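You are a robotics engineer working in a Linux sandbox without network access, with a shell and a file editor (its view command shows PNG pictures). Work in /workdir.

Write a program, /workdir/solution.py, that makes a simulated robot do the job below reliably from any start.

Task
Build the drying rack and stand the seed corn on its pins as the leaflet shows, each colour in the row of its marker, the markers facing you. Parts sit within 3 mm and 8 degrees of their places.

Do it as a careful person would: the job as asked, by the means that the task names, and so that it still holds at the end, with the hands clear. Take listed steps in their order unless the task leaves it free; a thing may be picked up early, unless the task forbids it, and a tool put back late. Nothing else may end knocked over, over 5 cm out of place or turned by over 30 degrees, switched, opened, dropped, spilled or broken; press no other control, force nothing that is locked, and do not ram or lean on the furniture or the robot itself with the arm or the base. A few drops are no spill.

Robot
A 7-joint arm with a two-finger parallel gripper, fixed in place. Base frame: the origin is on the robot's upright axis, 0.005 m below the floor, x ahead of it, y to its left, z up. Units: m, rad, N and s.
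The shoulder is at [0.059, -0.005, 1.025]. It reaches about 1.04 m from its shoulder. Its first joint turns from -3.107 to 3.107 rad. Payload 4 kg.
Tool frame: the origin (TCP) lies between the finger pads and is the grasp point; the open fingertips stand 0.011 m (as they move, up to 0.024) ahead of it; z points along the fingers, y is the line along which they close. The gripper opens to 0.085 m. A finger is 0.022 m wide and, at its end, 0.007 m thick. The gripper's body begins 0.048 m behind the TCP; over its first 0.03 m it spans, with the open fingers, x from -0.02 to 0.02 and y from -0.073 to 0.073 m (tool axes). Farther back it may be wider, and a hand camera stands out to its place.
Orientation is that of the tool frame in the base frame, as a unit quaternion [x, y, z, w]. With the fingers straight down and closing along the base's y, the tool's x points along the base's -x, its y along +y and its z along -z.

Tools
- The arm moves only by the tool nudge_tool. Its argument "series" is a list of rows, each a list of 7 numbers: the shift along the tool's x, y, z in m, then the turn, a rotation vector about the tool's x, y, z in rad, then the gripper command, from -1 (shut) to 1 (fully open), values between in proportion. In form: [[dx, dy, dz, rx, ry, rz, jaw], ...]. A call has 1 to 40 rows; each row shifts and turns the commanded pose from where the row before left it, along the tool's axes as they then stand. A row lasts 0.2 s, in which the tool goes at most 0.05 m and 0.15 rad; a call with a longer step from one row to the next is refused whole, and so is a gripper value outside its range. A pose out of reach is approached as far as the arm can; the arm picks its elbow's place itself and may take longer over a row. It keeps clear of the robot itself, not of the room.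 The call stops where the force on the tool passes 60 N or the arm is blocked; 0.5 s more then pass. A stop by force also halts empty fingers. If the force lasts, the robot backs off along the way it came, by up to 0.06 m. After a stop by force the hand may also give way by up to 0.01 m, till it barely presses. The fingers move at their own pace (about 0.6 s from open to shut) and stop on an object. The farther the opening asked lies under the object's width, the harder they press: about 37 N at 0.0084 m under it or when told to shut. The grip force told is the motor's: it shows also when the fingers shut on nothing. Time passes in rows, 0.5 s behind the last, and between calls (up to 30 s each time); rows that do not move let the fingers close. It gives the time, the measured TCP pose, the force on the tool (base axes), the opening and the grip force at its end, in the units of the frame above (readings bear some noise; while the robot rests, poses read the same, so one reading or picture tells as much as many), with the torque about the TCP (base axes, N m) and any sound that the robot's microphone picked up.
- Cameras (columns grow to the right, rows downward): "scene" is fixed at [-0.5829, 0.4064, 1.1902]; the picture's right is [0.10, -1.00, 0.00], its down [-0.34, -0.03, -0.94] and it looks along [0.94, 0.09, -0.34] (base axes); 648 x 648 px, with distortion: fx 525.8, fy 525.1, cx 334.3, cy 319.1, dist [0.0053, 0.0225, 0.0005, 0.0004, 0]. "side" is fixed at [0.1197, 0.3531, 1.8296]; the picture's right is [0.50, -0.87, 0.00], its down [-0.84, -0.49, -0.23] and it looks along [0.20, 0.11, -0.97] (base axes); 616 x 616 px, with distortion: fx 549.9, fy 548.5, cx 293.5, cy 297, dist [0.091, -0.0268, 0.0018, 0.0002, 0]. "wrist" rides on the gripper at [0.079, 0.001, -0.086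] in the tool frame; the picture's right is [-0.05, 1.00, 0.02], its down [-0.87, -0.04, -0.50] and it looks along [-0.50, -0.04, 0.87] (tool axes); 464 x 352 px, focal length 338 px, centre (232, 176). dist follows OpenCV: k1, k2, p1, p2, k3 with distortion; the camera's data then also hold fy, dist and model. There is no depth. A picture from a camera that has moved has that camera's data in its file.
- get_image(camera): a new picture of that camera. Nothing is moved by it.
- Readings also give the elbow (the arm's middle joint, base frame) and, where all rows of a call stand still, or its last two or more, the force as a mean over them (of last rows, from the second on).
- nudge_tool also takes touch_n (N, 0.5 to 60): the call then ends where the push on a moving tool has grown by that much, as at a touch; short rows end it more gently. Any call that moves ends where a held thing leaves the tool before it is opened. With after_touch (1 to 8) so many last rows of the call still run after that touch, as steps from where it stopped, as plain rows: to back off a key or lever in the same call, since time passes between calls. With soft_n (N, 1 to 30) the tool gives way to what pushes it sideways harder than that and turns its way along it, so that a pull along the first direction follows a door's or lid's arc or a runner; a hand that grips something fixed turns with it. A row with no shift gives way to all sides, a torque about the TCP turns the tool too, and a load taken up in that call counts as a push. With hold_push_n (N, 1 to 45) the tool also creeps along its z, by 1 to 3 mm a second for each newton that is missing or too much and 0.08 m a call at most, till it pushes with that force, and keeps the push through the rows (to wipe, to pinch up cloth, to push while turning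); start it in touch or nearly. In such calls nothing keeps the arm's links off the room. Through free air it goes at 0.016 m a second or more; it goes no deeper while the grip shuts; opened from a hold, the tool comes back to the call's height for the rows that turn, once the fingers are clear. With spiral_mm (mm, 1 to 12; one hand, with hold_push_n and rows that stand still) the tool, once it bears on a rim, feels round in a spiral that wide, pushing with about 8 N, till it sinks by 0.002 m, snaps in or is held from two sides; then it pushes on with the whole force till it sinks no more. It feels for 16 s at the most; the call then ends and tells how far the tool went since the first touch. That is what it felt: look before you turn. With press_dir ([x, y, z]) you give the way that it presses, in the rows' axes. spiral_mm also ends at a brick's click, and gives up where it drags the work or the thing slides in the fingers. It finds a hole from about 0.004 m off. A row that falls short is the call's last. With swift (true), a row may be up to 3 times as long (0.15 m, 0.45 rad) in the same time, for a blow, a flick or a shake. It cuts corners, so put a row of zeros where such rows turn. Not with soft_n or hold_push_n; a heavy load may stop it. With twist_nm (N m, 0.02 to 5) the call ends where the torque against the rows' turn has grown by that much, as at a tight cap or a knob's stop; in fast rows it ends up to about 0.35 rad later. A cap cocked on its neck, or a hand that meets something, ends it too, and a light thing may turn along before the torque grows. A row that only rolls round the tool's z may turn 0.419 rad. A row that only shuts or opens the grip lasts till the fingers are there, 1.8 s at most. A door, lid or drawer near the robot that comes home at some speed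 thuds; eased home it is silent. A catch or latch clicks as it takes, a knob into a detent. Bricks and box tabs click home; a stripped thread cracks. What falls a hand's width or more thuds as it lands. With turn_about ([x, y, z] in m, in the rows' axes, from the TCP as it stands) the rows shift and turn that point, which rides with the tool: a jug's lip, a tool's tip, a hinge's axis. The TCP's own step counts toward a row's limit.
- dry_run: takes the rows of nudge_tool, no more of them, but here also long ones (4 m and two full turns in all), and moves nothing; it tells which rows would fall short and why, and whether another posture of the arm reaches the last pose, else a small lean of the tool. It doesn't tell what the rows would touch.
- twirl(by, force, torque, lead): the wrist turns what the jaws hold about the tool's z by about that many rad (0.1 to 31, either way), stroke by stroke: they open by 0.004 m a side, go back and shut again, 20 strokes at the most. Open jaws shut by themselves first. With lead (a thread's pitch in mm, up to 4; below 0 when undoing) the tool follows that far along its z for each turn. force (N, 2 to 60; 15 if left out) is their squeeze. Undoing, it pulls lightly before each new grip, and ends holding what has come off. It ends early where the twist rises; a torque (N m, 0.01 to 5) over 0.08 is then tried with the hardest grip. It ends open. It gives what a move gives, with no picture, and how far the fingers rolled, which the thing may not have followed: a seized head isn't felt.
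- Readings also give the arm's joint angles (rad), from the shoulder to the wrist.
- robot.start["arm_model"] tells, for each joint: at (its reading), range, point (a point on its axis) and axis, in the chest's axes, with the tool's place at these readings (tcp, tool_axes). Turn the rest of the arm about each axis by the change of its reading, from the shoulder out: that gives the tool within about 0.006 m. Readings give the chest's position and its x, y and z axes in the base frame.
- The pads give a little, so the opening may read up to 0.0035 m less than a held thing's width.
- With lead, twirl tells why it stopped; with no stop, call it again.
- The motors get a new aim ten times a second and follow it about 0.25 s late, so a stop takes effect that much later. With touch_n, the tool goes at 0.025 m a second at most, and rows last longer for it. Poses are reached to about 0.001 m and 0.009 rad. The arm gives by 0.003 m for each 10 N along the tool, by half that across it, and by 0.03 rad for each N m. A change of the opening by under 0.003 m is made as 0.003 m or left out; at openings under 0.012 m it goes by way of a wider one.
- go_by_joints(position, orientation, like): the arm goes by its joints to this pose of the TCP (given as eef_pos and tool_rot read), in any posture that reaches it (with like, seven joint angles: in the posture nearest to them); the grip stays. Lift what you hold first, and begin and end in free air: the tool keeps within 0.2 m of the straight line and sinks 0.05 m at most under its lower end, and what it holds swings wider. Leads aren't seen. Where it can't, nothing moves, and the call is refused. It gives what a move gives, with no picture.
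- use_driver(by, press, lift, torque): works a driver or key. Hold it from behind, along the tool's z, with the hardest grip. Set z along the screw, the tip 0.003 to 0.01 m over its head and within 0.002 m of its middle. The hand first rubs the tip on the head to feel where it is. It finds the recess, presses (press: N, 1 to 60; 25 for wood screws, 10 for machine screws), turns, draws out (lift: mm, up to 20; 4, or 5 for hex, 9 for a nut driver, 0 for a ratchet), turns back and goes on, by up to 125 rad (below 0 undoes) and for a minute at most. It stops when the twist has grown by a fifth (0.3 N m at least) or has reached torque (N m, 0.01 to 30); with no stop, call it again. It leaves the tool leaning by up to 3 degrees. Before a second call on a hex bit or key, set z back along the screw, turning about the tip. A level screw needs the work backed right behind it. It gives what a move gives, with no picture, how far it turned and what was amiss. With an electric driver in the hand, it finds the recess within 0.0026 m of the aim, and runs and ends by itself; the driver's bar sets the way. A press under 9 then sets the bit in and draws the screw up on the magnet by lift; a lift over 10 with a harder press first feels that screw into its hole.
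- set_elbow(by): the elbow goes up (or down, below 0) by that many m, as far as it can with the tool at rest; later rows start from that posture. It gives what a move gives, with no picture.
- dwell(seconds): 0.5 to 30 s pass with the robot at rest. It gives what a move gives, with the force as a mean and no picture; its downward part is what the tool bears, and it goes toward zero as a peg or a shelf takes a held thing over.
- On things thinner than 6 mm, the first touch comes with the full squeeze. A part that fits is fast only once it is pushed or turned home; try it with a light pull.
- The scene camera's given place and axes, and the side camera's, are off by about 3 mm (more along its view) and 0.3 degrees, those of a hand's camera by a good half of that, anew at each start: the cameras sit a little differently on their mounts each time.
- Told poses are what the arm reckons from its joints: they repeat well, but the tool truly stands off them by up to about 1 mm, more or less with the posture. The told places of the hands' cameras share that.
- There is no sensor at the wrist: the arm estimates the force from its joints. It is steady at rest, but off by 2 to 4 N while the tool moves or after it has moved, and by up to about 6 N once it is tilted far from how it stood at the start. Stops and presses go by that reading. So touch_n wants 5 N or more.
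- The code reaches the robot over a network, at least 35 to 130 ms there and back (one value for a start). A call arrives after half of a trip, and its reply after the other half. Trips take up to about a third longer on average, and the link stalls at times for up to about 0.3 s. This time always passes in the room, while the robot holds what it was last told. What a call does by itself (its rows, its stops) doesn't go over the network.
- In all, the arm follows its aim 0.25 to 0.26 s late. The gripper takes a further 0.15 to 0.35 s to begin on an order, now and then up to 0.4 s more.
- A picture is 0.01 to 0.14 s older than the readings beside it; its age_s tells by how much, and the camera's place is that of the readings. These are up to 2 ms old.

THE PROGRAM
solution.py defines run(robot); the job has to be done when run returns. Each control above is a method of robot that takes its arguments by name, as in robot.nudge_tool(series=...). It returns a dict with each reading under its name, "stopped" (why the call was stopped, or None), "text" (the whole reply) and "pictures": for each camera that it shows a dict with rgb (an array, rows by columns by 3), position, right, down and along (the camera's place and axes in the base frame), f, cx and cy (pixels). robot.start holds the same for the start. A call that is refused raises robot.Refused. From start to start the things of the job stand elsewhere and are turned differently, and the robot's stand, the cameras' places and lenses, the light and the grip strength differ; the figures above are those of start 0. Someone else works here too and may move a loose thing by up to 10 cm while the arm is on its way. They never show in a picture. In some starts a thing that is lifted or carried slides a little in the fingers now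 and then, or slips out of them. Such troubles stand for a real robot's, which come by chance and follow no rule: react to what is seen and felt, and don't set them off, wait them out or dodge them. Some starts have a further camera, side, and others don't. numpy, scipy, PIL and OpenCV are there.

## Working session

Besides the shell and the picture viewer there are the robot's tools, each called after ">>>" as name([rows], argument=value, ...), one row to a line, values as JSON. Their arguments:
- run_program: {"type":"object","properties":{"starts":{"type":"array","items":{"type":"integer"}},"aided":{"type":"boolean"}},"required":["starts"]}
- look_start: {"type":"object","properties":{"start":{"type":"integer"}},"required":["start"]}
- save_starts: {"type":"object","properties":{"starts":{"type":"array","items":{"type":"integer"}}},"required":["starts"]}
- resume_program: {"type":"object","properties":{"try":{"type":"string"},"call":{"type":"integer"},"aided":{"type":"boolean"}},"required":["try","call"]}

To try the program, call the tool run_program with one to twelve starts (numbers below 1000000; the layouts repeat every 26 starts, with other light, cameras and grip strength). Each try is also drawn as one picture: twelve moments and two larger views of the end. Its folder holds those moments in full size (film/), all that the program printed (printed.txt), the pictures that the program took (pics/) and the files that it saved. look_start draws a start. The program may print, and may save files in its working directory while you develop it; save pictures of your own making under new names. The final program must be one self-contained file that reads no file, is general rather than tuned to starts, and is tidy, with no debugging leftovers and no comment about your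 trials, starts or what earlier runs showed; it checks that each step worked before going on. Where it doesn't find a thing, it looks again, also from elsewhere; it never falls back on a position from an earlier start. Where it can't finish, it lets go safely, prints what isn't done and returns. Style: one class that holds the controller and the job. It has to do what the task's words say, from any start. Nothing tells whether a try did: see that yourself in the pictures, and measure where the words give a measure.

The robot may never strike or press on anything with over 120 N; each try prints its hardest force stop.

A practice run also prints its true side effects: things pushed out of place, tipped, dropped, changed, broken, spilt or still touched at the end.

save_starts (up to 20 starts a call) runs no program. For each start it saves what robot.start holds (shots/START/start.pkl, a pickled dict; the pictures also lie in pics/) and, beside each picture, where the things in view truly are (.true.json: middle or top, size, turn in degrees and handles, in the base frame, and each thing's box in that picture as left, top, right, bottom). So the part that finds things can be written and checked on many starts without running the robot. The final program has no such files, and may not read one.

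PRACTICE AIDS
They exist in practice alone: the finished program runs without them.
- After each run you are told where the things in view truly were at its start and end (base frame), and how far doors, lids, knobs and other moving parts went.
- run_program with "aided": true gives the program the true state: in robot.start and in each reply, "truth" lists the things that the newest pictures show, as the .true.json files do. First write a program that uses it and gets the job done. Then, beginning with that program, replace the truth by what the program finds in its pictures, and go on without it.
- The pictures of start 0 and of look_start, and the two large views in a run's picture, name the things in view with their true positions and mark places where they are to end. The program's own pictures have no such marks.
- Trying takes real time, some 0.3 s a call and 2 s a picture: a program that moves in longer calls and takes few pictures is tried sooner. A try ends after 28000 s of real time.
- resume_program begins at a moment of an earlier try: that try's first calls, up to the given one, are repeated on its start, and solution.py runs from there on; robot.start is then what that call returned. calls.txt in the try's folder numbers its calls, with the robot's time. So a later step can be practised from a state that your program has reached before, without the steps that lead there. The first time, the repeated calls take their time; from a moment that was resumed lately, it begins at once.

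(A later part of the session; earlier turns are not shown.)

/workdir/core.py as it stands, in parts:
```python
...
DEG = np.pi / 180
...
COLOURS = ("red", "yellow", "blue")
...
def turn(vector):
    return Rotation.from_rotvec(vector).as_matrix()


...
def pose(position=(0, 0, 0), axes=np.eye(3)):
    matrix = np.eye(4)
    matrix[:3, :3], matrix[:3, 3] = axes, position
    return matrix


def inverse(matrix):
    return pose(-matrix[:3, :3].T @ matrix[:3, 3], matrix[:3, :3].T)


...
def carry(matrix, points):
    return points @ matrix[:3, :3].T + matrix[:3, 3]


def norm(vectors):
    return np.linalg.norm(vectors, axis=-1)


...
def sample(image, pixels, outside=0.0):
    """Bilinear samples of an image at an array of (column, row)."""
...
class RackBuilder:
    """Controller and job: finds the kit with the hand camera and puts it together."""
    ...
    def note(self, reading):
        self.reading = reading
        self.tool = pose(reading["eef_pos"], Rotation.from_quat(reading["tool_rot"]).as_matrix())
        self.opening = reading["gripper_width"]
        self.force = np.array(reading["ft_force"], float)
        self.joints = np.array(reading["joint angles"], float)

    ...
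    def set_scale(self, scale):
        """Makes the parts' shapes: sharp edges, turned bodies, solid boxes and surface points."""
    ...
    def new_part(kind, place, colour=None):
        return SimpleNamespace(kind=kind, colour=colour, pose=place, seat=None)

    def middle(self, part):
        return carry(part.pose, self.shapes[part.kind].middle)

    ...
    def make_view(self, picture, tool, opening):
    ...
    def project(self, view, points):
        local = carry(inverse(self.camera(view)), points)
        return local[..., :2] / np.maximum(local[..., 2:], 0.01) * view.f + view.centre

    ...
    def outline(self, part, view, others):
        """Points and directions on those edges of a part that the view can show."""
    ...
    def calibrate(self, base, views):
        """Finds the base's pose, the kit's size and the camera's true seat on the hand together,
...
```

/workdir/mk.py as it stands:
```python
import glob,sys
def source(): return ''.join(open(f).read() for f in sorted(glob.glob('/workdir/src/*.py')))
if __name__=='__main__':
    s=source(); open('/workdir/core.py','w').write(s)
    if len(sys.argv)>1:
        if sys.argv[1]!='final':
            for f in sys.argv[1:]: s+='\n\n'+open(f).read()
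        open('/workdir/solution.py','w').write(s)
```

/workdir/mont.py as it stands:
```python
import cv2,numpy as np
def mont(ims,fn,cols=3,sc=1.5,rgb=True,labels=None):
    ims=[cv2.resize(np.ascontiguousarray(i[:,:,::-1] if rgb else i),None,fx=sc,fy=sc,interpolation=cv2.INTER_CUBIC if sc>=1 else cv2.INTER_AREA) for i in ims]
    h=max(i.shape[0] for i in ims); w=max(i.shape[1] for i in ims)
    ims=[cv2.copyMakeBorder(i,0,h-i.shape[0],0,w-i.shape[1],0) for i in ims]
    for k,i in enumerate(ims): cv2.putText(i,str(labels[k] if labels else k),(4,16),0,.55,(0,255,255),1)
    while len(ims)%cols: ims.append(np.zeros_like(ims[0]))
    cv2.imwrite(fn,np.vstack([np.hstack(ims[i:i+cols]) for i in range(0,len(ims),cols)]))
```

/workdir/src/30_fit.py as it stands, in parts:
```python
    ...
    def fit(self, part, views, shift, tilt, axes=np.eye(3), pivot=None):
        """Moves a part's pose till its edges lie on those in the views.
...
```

View /workdir/v/a.png

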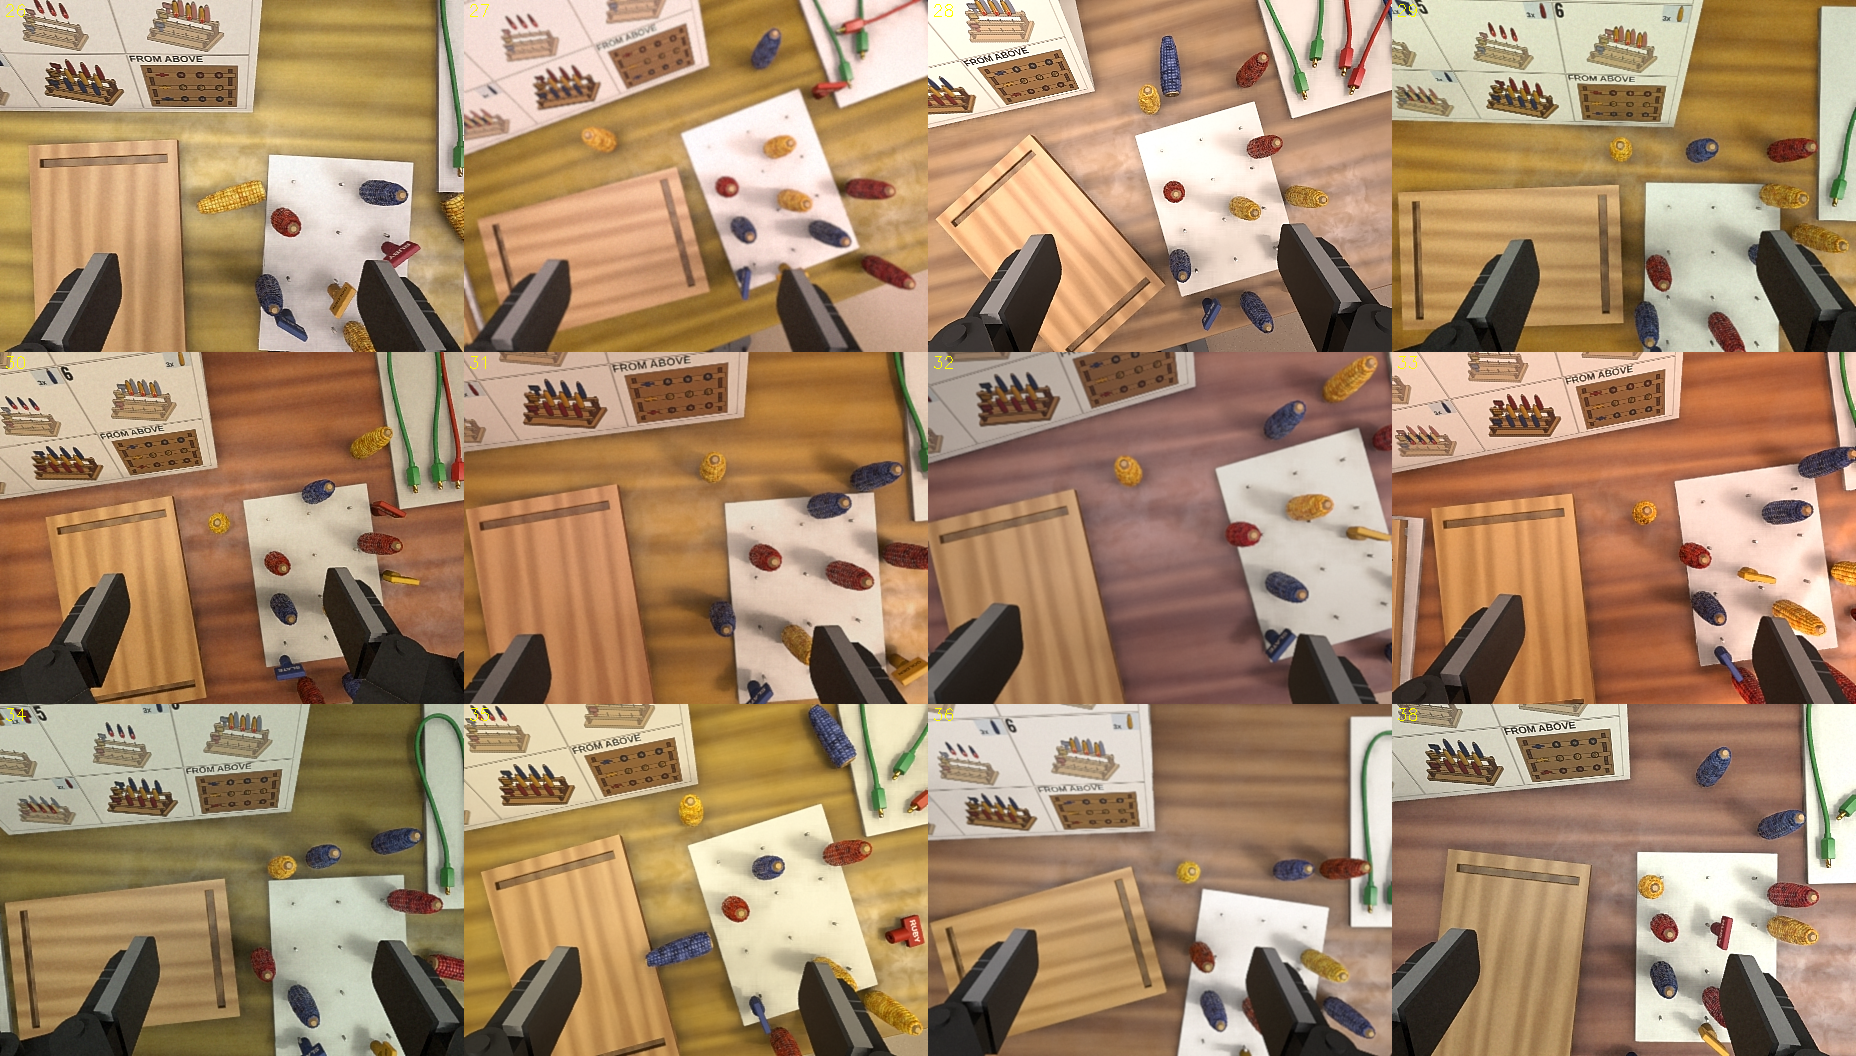

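```bash
cd /workdir; export OMP_NUM_THREADS=1; cat > ds.py <<'E'
import pickle,glob,cv2,numpy as np,os
from core import *
from mont import mont
np.set_printoptions(precision=2,suppress=True,linewidth=200)
def load(run):
    S=pickle.load(open(run+'/shots.pkl','rb'))
    fs=sorted(glob.glob(run+'/pics/*_wrist.png'))[1:]
    assert len(fs)==len(S)
    for s,f in zip(S,fs): s[1]['rgb']=cv2.imread(f)[:,:,::-1].copy()
    return S
RUNS=sorted(glob.glob('runs/005_*'))
class Fake:
    def __init__(s): s.start=pickle.load(open('/workdir/shots/0/start.pkl','rb'))
    def get_image(s,camera): return s.start
def mkb(): return RackBuilder(Fake())
def kind_of(t): return [k for k in ("base", "side", "rail", "marker", "ear") if k in t["name"]][0]
def col_of(t): return ([c for c in COLOURS if t["name"].startswith(c)] + [None])[0]
def true_part(b,t):
    kind=kind_of(t); R = turn(Z * (t["yaw"] + (90 if kind == "side" else 0)) * DEG)
    p=b.new_part(kind, pose(np.array(t["centre"]) - b.shapes[kind].middle[2] * Z, R), col_of(t)); p.tilt=t['tilt']; p.centre=np.array(t['centre']); return p
def scene(r,cal=True):
    """builder, views (with .name), true parts"""
    S=load(r); b=mkb(); V=[]
    for n,p,o,t in S:
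        v=b.make_view(p,pose(o['eef_pos'],Rotation.from_quat(o['tool_rot']).as_matrix()),o['gripper_width']); v.name=n; v.id=len(V); V.append(v)
    b.mount=inverse(V[0].tool)@V[0].told
    T=[]
    for s in S:
        for t in s[3]:
            if not any(u['name']==t['name'] and norm(np.subtract(u['centre'],t['centre']))<.015 for u in T): T.append(t)
    T.sort(key=lambda t:'base' not in t['name'])
    b.set_scale(T[0]['size'][0]/.32); P=[true_part(b,t) for t in T]
    if cal: b.calibrate(P[0],[v for v in V if v.name in('cal','survey')])
    return b,V,P
def draw(b,v,parts,sc=2,col=(0,255,0),crop=None):
    im=cv2.resize(v.rgb,None,fx=sc,fy=sc,interpolation=cv2.INTER_CUBIC).clip(0,255).astype('u1')
    for p in parts:
        pts,_=b.outline(p,v,[])
        for u in (b.project(v,pts)+.5)*sc-.5: cv2.circle(im,tuple(np.clip(u,-9,9999).round().astype(int).tolist()),1 if sc>1.5 else 0,col,-1)
    if crop:
        c=(b.project(v,b.middle(parts[0]))*sc); im=cv2.getRectSubPix(im,(crop,crop),tuple(map(float,c)))
    return im
E
cat > t_col.py <<'E'
from ds import *
def chroma(c):
    l=np.log(np.asarray(c)+8.); return np.stack([l[...,0]-l[...,1],l[...,1]-l[...,2],l.max(-1)],-1)
for r in RUNS:
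    b,V,P=scene(r); V=[v for v in V if v.name in('survey','cal')]
    def probe(pts):
        out=[]
        for v in V:
            uv=b.project(v,pts); ok=sample(v.free,uv)>.99
            if ok.mean()>.6: out.append(np.median(sample(v.rgb,uv[ok]),0))
        return np.array(out).reshape(-1,3)
    px=np.concatenate([v.rgb[::4,::4].reshape(-1,3) for v in V[:12]]); m=px.min(1)
    W=np.median(px[(m>np.percentile(m,85))&(m<np.percentile(m,97))],0); w=chroma(W)
    g=np.random.default_rng(0).uniform(-1,1,(50,3))
    c=chroma(probe(carry(P[0].pose,g*[.05,.05,0]+[0,0,.017])))-w
    s=r[-2:]+' W%s base %s sd %s'%(W.round(),c.mean(0),c.std(0))
    for k,col in [('side',None)]+[(k,c) for k in('ear','marker') for c in COLOURS]:
        c=np.vstack([probe(carry(p.pose,g*[.006,.002,.008]+[0,0,.038])) for p in P if p.kind==k and p.colour==col and p.tilt<5]+[np.zeros((0,3))])
        if len(c): s+=' %s%s%s'%(k[0],(col or ' ')[0],np.median(chroma(c)-w,0))
    print(s.replace('  ',' ').replace('0.','.'))
E
python3 t_col.py
```

```text
26 W[221. 208. 197.] base [ .17 .23 -.13] sd [.01 .02 .11] s [ .23 .13 -.59] er[ .7  .12 -.75] ey[ .24 .83 -.11] eb[-.02 -.28 -.9 ] mr[ .67 -.12 -.27] my[ .23 .62 -. ] mb[-.11 -.33 -.6 ]
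27 W[252. 232. 223.] base [ .19 .21 -.11] sd [.02 .02 .09] s [ .31 .23 -.76] er[ .79 .02 -.71] ey[ .29 .74 -.2 ] eb[-.02 -.28 -.94] mr[ .77 .16 -.29] my[ .12 .74 -.01] mb[-.07 -.32 -.73]
28 W[237. 216. 20.] base [ .17 .2 -.11] sd [.02 .03 .11] s [ .23 .18 -.71] er[ .66 .16 -.59] ey[ .21 .77 -.21] mr[ .76 -.09 -.27] my[.21 .69 .03] mb[-.13 -.38 -.86]
29 W[204. 206. 185.] base [ .22 .28 -.12] sd [.01 .02 .09] s [ .27 .16 -.66] er[ .79 .04 -.58] ey[ .32 1.05 -.25] eb[-.04 -.34 -.97] mr[ .88 .16 -.52] my[ .27 1.22 -.29] mb[-.11 -.43 -.77]
30 W[208. 191. 166.] base [ .22 .33 -.07] sd [.02 .04 .11] s [ .26 .24 -.66] er[ .8  .22 -.59] ey[ .27 1.14 -.27] eb[-.04 -.38 -1.04] mr[ .74 .22 -.22] my[.17 1.14 .05] mb[-.1 -.47 -.5 ]
31 W[231. 202. 18.] base [ .23 .25 -.16] sd [.01 .03 .06] s [ .26 .15 -.76] er[ .71 .07 -.56] ey[ .25 .82 -.2 ] eb[-.06 -.31 -.86] mr[ .77 -.05 -.27] my[ .23 .85 -.06] mb[-.1 -.35 -.88]
32 W[205. 191. 179.] base [ .18 .25 -.07] sd [.01 .03 .06] s [ .2  .08 -.56] er[ .87 -.08 -.44] ey[ .29 .79 -.04] eb[-.09 -.37 -.73] mr[ .73 -.12 -.21] my[.19 .65 .04] mb[-.15 -.37 -.56]
33 W[222. 185. 166.] base [ .18 .37 -.16] sd [.01 .04 .05] s [ .29 .18 -.69] er[ 1.02 .1 -.44] ey[ .29 1.  -.08] eb[-.06 -.31 -1.03] my[.19 1.11 .05] mb[-.15 -.44 -.68]
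34 W[189. 193. 173.] base [ .2  .25 -.17] sd [.01 .02 .09] s [ .33 .27 -.67] er[ .8  .02 -.59] ey[ .32 .82 -.2 ] eb[-.07 -.35 -.75] mr[ .78 -.04 -.35] my[ .26 1.19 -.01] mb[-.17 -.47 -.51]
35 W[227. 215. 179.] base [ .19 .28 -.15] sd [.01 .03 .08] s [ .3  .31 -.76] er[ .78 .29 -.53] ey[ .24 1.17 -.15] eb[-.04 -.37 -.84] my[ .22 1.37 -. ] mb[-.1 -.46 -.64]
36 W[24. 233. 225.] base [ .19 .33 -.19] sd [.01 .03 .07] s [ .27 .16 -.62] er[ .66 .28 -.66] ey[ .21 .93 -.3 ] eb[-.03 -.35 -.7 ] mr[ .83 .23 -.47] my[ .19 1.13 -.13] mb[-.1 -.45 -.58]
38 W[237. 235. 218.] base [ .17 .23 -.14] sd [.02 .03 .1 ] s [ .23 .14 -.68] er[ .8 -.05 -.56] ey[ .3 .7 -.2] eb[-.08 -.37 -.91] mr[ .82 -.14 -.33] my[ .22 .69 -.06] mb[-.15 -.39 -.52]
```

```bash
cd /workdir; export OMP_NUM_THREADS=1
cat > t.py <<'E'
from ds import *
b,V,P=scene(RUNS[3]); print(P[0].pose[:3,3],b.scale)
mont([V[i].rgb.astype('u1') for i in (0,13,14,6)],'v/a.png',2,2)
E
python3 t.py
```

```text
[0.42 0.44 0.74] 0.9769180700128897
```

View /workdir/v/a.png

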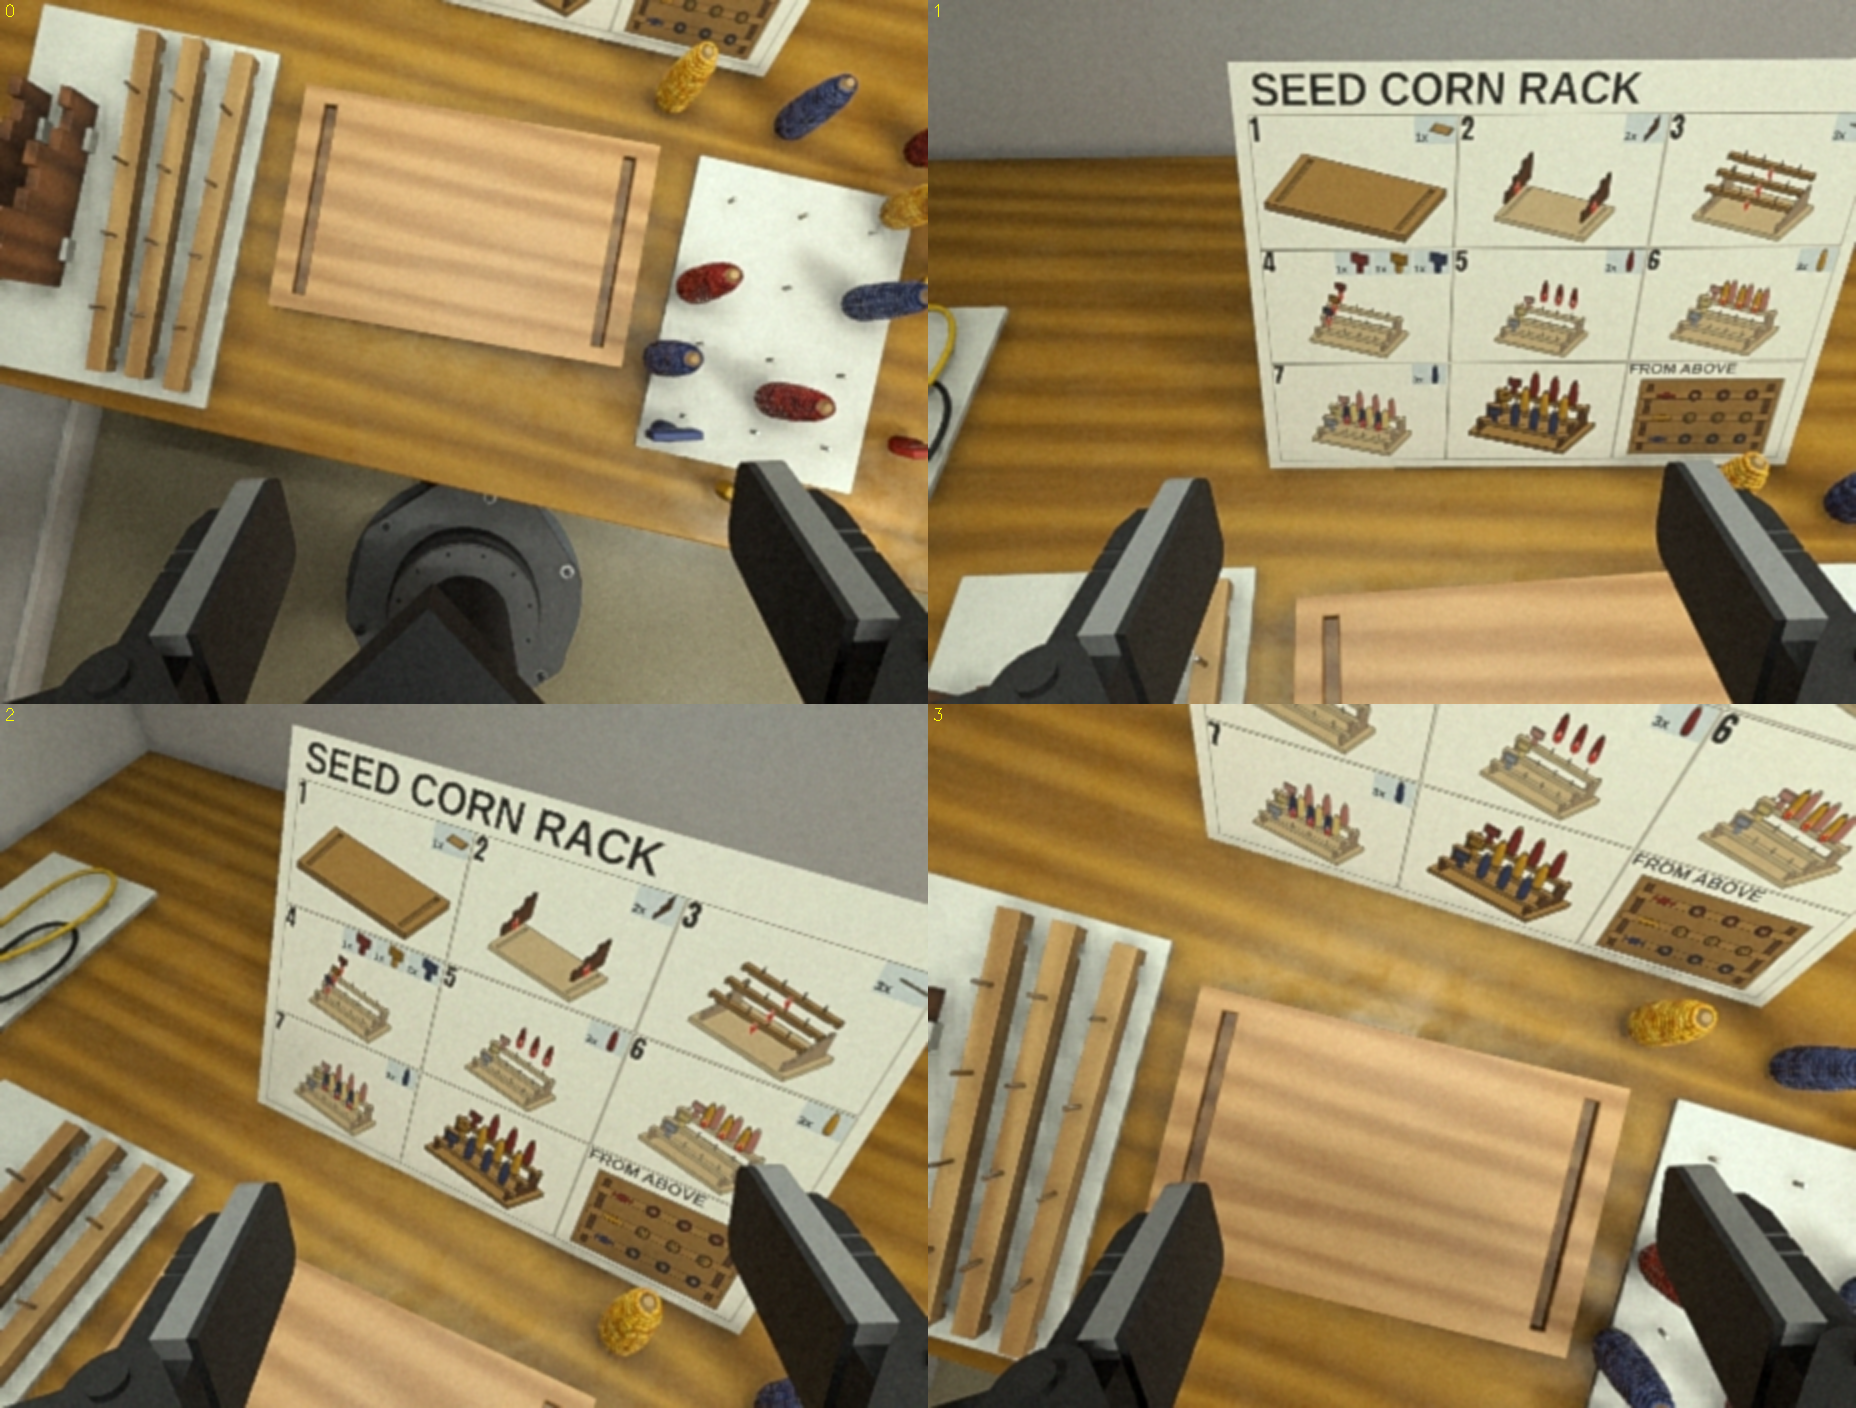

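```bash
cd /workdir; ls; wc -l src/*.py dev.py exp0.py exp.py ds.py mk.py
```

```text
core.py
dev.py
ds.py
exp.py
exp0.py
lib0.py
mk.py
mont.py
pics
runs
shots
solution.py
src
start0
t.py
t_cal.py
t_col.py
t_fing.py
tr.py
v
  155 src/00_head.py
   90 src/10_motion.py
   79 src/20_shapes.py
  183 src/30_fit.py
   49 dev.py
   20 exp0.py
   31 exp.py
   42 ds.py
    8 mk.py
  657 total
```

```bash
cd /workdir; cat src/00_head.py src/10_motion.py src/20_shapes.py
```

```text
"""Builds the seed corn rack and stands the markers and the ears on its pins.

Poses are 4 x 4 matrices in the base frame. A part's own frame has its origin in the middle
of its foot, z up and x along its length (on a stepped side: toward the high end).
"""
from itertools import permutations, product
from types import SimpleNamespace

import cv2
import numpy as np
from scipy import ndimage
from scipy.spatial.transform import Rotation

X, Y, Z = np.eye(3)
MM = 0.001
DEG = np.pi / 180
FINGERS_DOWN = np.diag([1.0, -1.0, -1.0])
COLOURS = ("red", "yellow", "blue")

# The kit's design in mm. Its true size is this times a factor that is measured on the base.
BASE_HALF, BASE_TOP = (160, 100), 18
SLOT_X, SLOT_HALF, SLOT_FLOOR = 135, (5.5, 85.5), 8
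SIDE_HALF = (85, 5)
STEP_ENDS, STEP_TOPS = (-85, -29, 29, 85), (40, 64, 88)
NOTCH_X, NOTCH_HALF, NOTCH_DEPTH = (-58, 0, 58), 9.5, 8
RAIL_HALF, RAIL_TOP, LAP_HALF, LAP_DEPTH = (152, 9), 16, 5.5, 5
PIN_X, PIN_RADIUS, PIN_TOP = (-93, -31, 31, 93), 2, 40
EAR_PROFILE = ((0, 11), (3, 12), (9, 15), (22, 16.2), (40, 15.9), (58, 14.4), (74, 12), (88, 8), (95, 3))
STEM_RADIUS, STEM_TOP, PLATE_HALF, PLATE_TOP = 9, 26, (21, 4), 51


def turn(vector):
    return Rotation.from_rotvec(vector).as_matrix()


def turn_of(matrix):
    return Rotation.from_matrix(matrix[:3, :3]).as_rotvec()


def pose(position=(0, 0, 0), axes=np.eye(3)):
    matrix = np.eye(4)
    matrix[:3, :3], matrix[:3, 3] = axes, position
    return matrix


def inverse(matrix):
    return pose(-matrix[:3, :3].T @ matrix[:3, 3], matrix[:3, :3].T)


def shifted(matrix, by):
    return pose(by) @ matrix


def carry(matrix, points):
    return points @ matrix[:3, :3].T + matrix[:3, 3]


def norm(vectors):
    return np.linalg.norm(vectors, axis=-1)


def unit(vectors):
    return vectors / np.maximum(norm(vectors), 1e-12)[..., None]


def heading(angle):
    return np.array([np.cos(angle), np.sin(angle), 0.0])


def bearing(vector):
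    return np.arctan2(vector[1], vector[0])


def wrap(angle, period=2 * np.pi):
    return (angle + period / 2) % period - period / 2


def swing_to(direction, start=Z):
    """The shortest turn that takes one direction to another, as a rotation vector."""
    axis = np.cross(start, direction)
    return unit(axis) * np.arctan2(norm(axis), start @ direction)


def tool_axes(yaw, swing=(0, 0, 0)):
    """Fingers down with the camera on the side given by yaw, then swung."""
    return turn(swing) @ turn(yaw * Z) @ FINGERS_DOWN


def yaw_and_swing(tool):
    swing = swing_to(tool[:3, 2], -Z)
    return bearing(turn(-swing) @ tool[:3, 0]), swing


def corners(box):
    return np.array(list(product(*zip(*box))), float)


def ring(points):
    """The segments of a closed polygon."""
    points = np.asarray(points, float)
    return list(zip(points, np.roll(points, -1, 0)))


def prism(face, depth):
    """The edges of a polygon drawn out along a vector."""
    face = np.asarray(face, float)
    return ring(face) + ring(face + depth) + list(zip(face, face + depth))


def rectangle(x, half, z):
    return [(x + i * half[0], j * half[1], z) for i, j in ((-1, -1), (1, -1), (1, 1), (-1, 1))]


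def spread(segments, step):
    """Evenly spaced points on segments, and the segments' directions there."""
    segments = np.asarray(segments, float).reshape(-1, 2, 3)
    run = segments[:, 1] - segments[:, 0]
    counts = np.maximum(1, np.round(norm(run) / step)).astype(int)
    index = np.repeat(np.arange(len(counts)), counts)
    share = (np.arange(len(index)) - (np.cumsum(counts) - counts)[index] + 0.5) / counts[index]
    return segments[index, 0] + share[:, None] * run[index], unit(run[index])


def box_distance(points, boxes):
    """Signed distance of each point to the nearest of some axis-parallel boxes."""
    out = np.abs(points[..., None, :] - boxes.mean(1)) - (boxes[:, 1] - boxes[:, 0]) / 2
    return (norm(np.maximum(out, 0)) + np.minimum(out.max(-1), 0)).min(-1)


def hidden(points, eye, boxes):
    """Which points have one of the boxes between them and the eye."""
    ray = unit(eye - points)
    ray = np.where(np.abs(ray) < 1e-9, 1e-9, ray)[:, None]
    low, high = (boxes[:, 0] - points[:, None]) / ray, (boxes[:, 1] - points[:, None]) / ray
    enter, leave = np.minimum(low, high).max(-1), np.maximum(low, high).min(-1)
    return (leave - np.maximum(enter, 0) > 0.2 * MM).any(-1)


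def sample(image, pixels, outside=0.0):
    """Bilinear samples of an image at an array of (column, row)."""
    flat = np.clip(pixels.reshape(-1, 2), -9, 9999).astype(np.float32)
    count = len(flat)
    flat = np.pad(flat, ((0, 1024 - count % 1024), (0, 0))).reshape(-1, 1024, 2)
    values = cv2.remap(image, flat, None, cv2.INTER_LINEAR, borderValue=(outside,) * 4)
    return values.reshape(-1, *image.shape[2:])[:count].reshape(pixels.shape[:-1] + image.shape[2:])


def finger_tip(opening):
    """How far the fingertips stand ahead of the TCP."""
    return np.sqrt(0.05715 ** 2 - (opening / 2 - 0.0049) ** 2) + 0.0105 * opening - 0.0335


class RackBuilder:
    """Controller and job: finds the kit with the hand camera and puts it together."""

    def __init__(self, robot):
        self.robot = robot
        start, model = robot.start, robot.start["arm_model"]
        joints = np.array(model["point"])
        self.shoulder = np.array(start["chest position"]) + (*joints[0, :2], joints[1, 2])
        self.upper_arm, self.forearm = norm(joints[3] - joints[1]), norm(joints[5] - joints[3])
        self.hand_length = norm(model["tcp"] - joints[5])
        self.note(start)
        self.aim, self.jaw = self.tool, 1.0
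        self.camera_fix = np.eye(4)
        self.parts = []
        self.set_scale(1.0)
        self.mount = inverse(self.tool) @ self.look().told

    # ------------------------------------------------------------------ the arm

    def note(self, reading):
        self.reading = reading
        self.tool = pose(reading["eef_pos"], Rotation.from_quat(reading["tool_rot"]).as_matrix())
        self.opening = reading["gripper_width"]
        self.force = np.array(reading["ft_force"], float)
        self.joints = np.array(reading["joint angles"], float)

    def posture(self, tool):
        """The joint angles that reach a tool pose with the elbow up, and the reach to spare."""
        wrist = tool[:3, 3] - self.hand_length * tool[:3, 2] - self.shoulder
        a, b, c = self.upper_arm, self.forearm, norm(wrist)
        elbow = np.arccos(np.clip((c * c - a * a - b * b) / (2 * a * b), -1, 1))
        lift = np.arccos(wrist[2] / c) - np.arctan2(b * np.sin(elbow), a + b * np.cos(elbow))
        hand = turn(-(lift + elbow) * Y) @ turn(-bearing(wrist) * Z) @ tool[:3, :3]
        bend = np.arccos(np.clip(hand[2, 2], -1, 1))
        twist = bearing(hand[:, 2])
        roll = np.arctan2(hand[0, 1] - hand[1, 0], -hand[0, 0] - hand[1, 1])
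        return np.array([bearing(wrist), lift, 0, elbow, -twist, bend, twist - roll]), a + b - c

    def strain(self, tool):
        """How near a tool pose is to the arm's limits: 0 is easy, 1 and more is out of reach."""
        joints, spare = self.posture(tool)
        return max(0, (0.06 - spare) / 0.045, (joints[3] - 2.2) / 0.27, (joints[5] - 1.75) / 0.24,
                   (abs(joints[4] + joints[6]) - 2.0) / 1.3)

    def line(self, start, goal, step=0.04, turn_step=0.12):
        """Poses along a straight move. A large roll goes the way that the last joint has room for."""
        (yaw0, swing0), (yaw1, swing1) = yaw_and_swing(start), yaw_and_swing(goal)
        roll = wrap(yaw1 - yaw0)
        if abs(roll) > 20 * DEG or norm((goal - start)[:2, 3]) > 0.1:
            now, first, last = (self.posture(tool)[0] for tool in (self.tool, start, goal))
            wound = first[4] + first[6]
            if start is self.aim:
                wound += 2 * np.pi * np.round((self.joints[4] + self.joints[6] - now[4] - now[6]) / (2 * np.pi))
            wanted = last[4] + last[6] - wound + wrap(last[0] - first[0])
            roll = wanted + wrap(roll - wanted)
        shift = goal[:3, 3] - start[:3, 3]
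        count = int(np.ceil(max(1, norm(shift) / step, (norm(swing1 - swing0) + abs(roll)) / turn_step)))
        return [pose(start[:3, 3] + t * shift, tool_axes(yaw0 + t * roll, swing0 + t * (swing1 - swing0)))
                for t in np.arange(1, count + 1) / count]

    def rows(self, poses):
        steps = [inverse(a) @ b for a, b in zip([self.aim] + poses, poses)]
        return [[float(v) for v in (*step[:3, 3], *turn_of(step), self.jaw)] for step in steps]

    def follow(self, poses, **options):
        """Moves through poses. False if the move was stopped or fell short."""
        for first in range(0, len(poses), 40):
            some = poses[first:first + 40]
            self.note(self.robot.nudge_tool(series=self.rows(some), **options))
            if self.reading["stopped"] or "out of reach" in self.reading["text"]:
                self.aim = self.tool
                return False
            self.aim = some[-1]
        return True

    def move(self, goal, step=0.04, turn_step=0.12, **options):
        return self.follow(self.line(self.aim, goal, step, turn_step) + [goal], **options)

    def grip(self, opening):
        self.jaw = float(np.clip(opening / 0.0425 - 1, -1, 1))
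        self.follow([self.aim])

    def look(self):
        picture = self.robot.get_image(camera="wrist")["pictures"]["wrist"]
        return self.make_view(picture, self.tool, self.opening)

    def viewpoint(self, target, distance, yaw, slant=0.0):
        """The tool pose from which the camera looks at a target, slanted from straight down toward yaw."""
        along, right = np.sin(slant) * heading(yaw) - np.cos(slant) * Z, heading(yaw - np.pi / 2)
        camera = pose(target - distance * along, np.column_stack([right, np.cross(along, right), along]))
        tool = camera @ inverse(self.mount)
        return pose(tool[:3, 3], turn(turn_of(tool)))

    # ------------------------------------------------------------------ shapes

    def set_scale(self, scale):
        """Makes the parts' shapes: sharp edges, turned bodies, solid boxes and surface points."""
        self.scale, self.mm = scale, scale * MM
        (bx, by), (sx, sy), (rx, ry), (px, py) = BASE_HALF, SLOT_HALF, RAIL_HALF, PLATE_HALF
        length, thick = SIDE_HALF

        base_edges = prism(rectangle(0, BASE_HALF, 0), BASE_TOP * Z)
        for x in (-SLOT_X, SLOT_X):
            base_edges += prism(rectangle(x, SLOT_HALF, SLOT_FLOOR), (BASE_TOP - SLOT_FLOOR) * Z)
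        strips = ((-bx, -SLOT_X - sx), (-SLOT_X + sx, SLOT_X - sx), (SLOT_X + sx, bx))
        base_boxes = [((a, -by, 0), (b, by, BASE_TOP)) for a, b in strips]
        base_boxes += [((-bx, a, 0), (bx, b, BASE_TOP)) for a, b in ((-by, -sy), (sy, by))]
        base_boxes += [((-bx, -by, 0), (bx, by, SLOT_FLOOR))]

        columns = []
        for start, end, top, notch in zip(STEP_ENDS, STEP_ENDS[1:], STEP_TOPS, NOTCH_X):
            a, b = notch - NOTCH_HALF, notch + NOTCH_HALF
            columns += [(start, a, top), (a, b, top - NOTCH_DEPTH), (b, end, top)]
        profile = [(-length, 0)] + [(x, top) for a, b, top in columns for x in (a, b)] + [(length, 0)]
        side_edges = prism([(x, -thick, z) for x, z in profile], 2 * thick * Y)
        side_boxes = [((a, -thick, 0), (b, thick, top)) for a, b, top in columns]

        ends = (-rx, -SLOT_X - LAP_HALF, -SLOT_X + LAP_HALF, SLOT_X - LAP_HALF, SLOT_X + LAP_HALF, rx)
        lengths = list(zip(ends, ends[1:], (0, LAP_DEPTH, 0, LAP_DEPTH, 0)))
        profile = [(-rx, RAIL_TOP)] + [(x, z) for a, b, z in lengths for x in (a, b)] + [(rx, RAIL_TOP)]
        rail_edges = prism([(x, -ry, z) for x, z in profile], 2 * ry * Y)
        rail_boxes = [((a, -ry, z), (b, ry, RAIL_TOP)) for a, b, z in lengths]
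        pins = [(x, ((RAIL_TOP, PIN_RADIUS), (PIN_TOP - 3, PIN_RADIUS), (PIN_TOP, 0.6))) for x in PIN_X]

        plate_edges = prism(rectangle(0, PLATE_HALF, STEM_TOP), (PLATE_TOP - STEM_TOP) * Z)
        plate_boxes = [((-px, -py, STEM_TOP), (px, py, PLATE_TOP))]
        stem = [(0, ((0, STEM_RADIUS), (STEM_TOP, STEM_RADIUS)))]

        self.shapes = {"base": self.shape(base_edges, base_boxes, []),
                       "side": self.shape(side_edges, side_boxes, []),
                       "rail": self.shape(rail_edges, rail_boxes, pins),
                       "marker": self.shape(plate_edges, plate_boxes, stem),
                       "ear": self.shape([], [], [(0, EAR_PROFILE)])}

    def shape(self, edges, boxes, turned):
        circle = np.array([heading(a) for a in np.arange(0, 360, 15) * DEG])
        bodies = [np.array([(x, 0, z) + r * circle for z, r in profile]) * self.mm for x, profile in turned]
        edges = np.reshape(edges, (-1, 2, 3)) * self.mm
        boxes = np.reshape(boxes, (-1, 2, 3)) * self.mm
        ribs = [np.stack([body[:-1, ::3], body[1:, ::3]], 2).reshape(-1, 2, 3) for body in bodies]
        lines = np.concatenate([edges] + ribs)
        skin = np.unique(np.vstack([spread(lines, 8 * MM)[0], *lines]).round(5), axis=0)
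        hulls = np.reshape([(body.min((0, 1)), body.max((0, 1))) for body in bodies], (-1, 2, 3))
        return SimpleNamespace(edges=edges, boxes=boxes, bodies=bodies, skin=skin,
                               solids=np.concatenate([boxes, hulls]), middle=(skin.min(0) + skin.max(0)) / 2)

    @staticmethod
    def hand_boxes(opening):
        """Boxes round the fingers, their links, the gripper's body, the camera and the wrist."""
        tip, half = finger_tip(opening), opening / 2
        finger = np.array([((-0.011, half, tip - 0.038), (0.011, half + 0.0075, tip)),
                           ((-0.008, half, tip - 0.040), (0.008, half + 0.015, tip - 0.007)),
                           ((-0.0195, half + 0.001, tip - 0.056), (0.0195, half + 0.019, tip - 0.036)),
                           ((-0.014, half, tip - 0.066), (0.014, half + 0.033, tip - 0.042)),
                           ((-0.020, 0, -0.080), (0.020, 0.055 + 0.43 * half, tip - 0.056))])
        other = finger.copy()
        other[:, :, 1] = -finger[:, ::-1, 1]
        rest = [((-0.042, -0.052, -0.150), (0.042, 0.052, -0.070)),
                ((0.030, -0.028, -0.135), (0.108, 0.028, -0.068)),
                ((-0.048, -0.048, -0.360), (0.085, 0.048, -0.135))]
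        return np.concatenate([finger, other, rest])

    @staticmethod
    def new_part(kind, place, colour=None):
        return SimpleNamespace(kind=kind, colour=colour, pose=place, seat=None)

    def middle(self, part):
        return carry(part.pose, self.shapes[part.kind].middle)

    def skin(self, part):
        return carry(part.pose, self.shapes[part.kind].skin)
```

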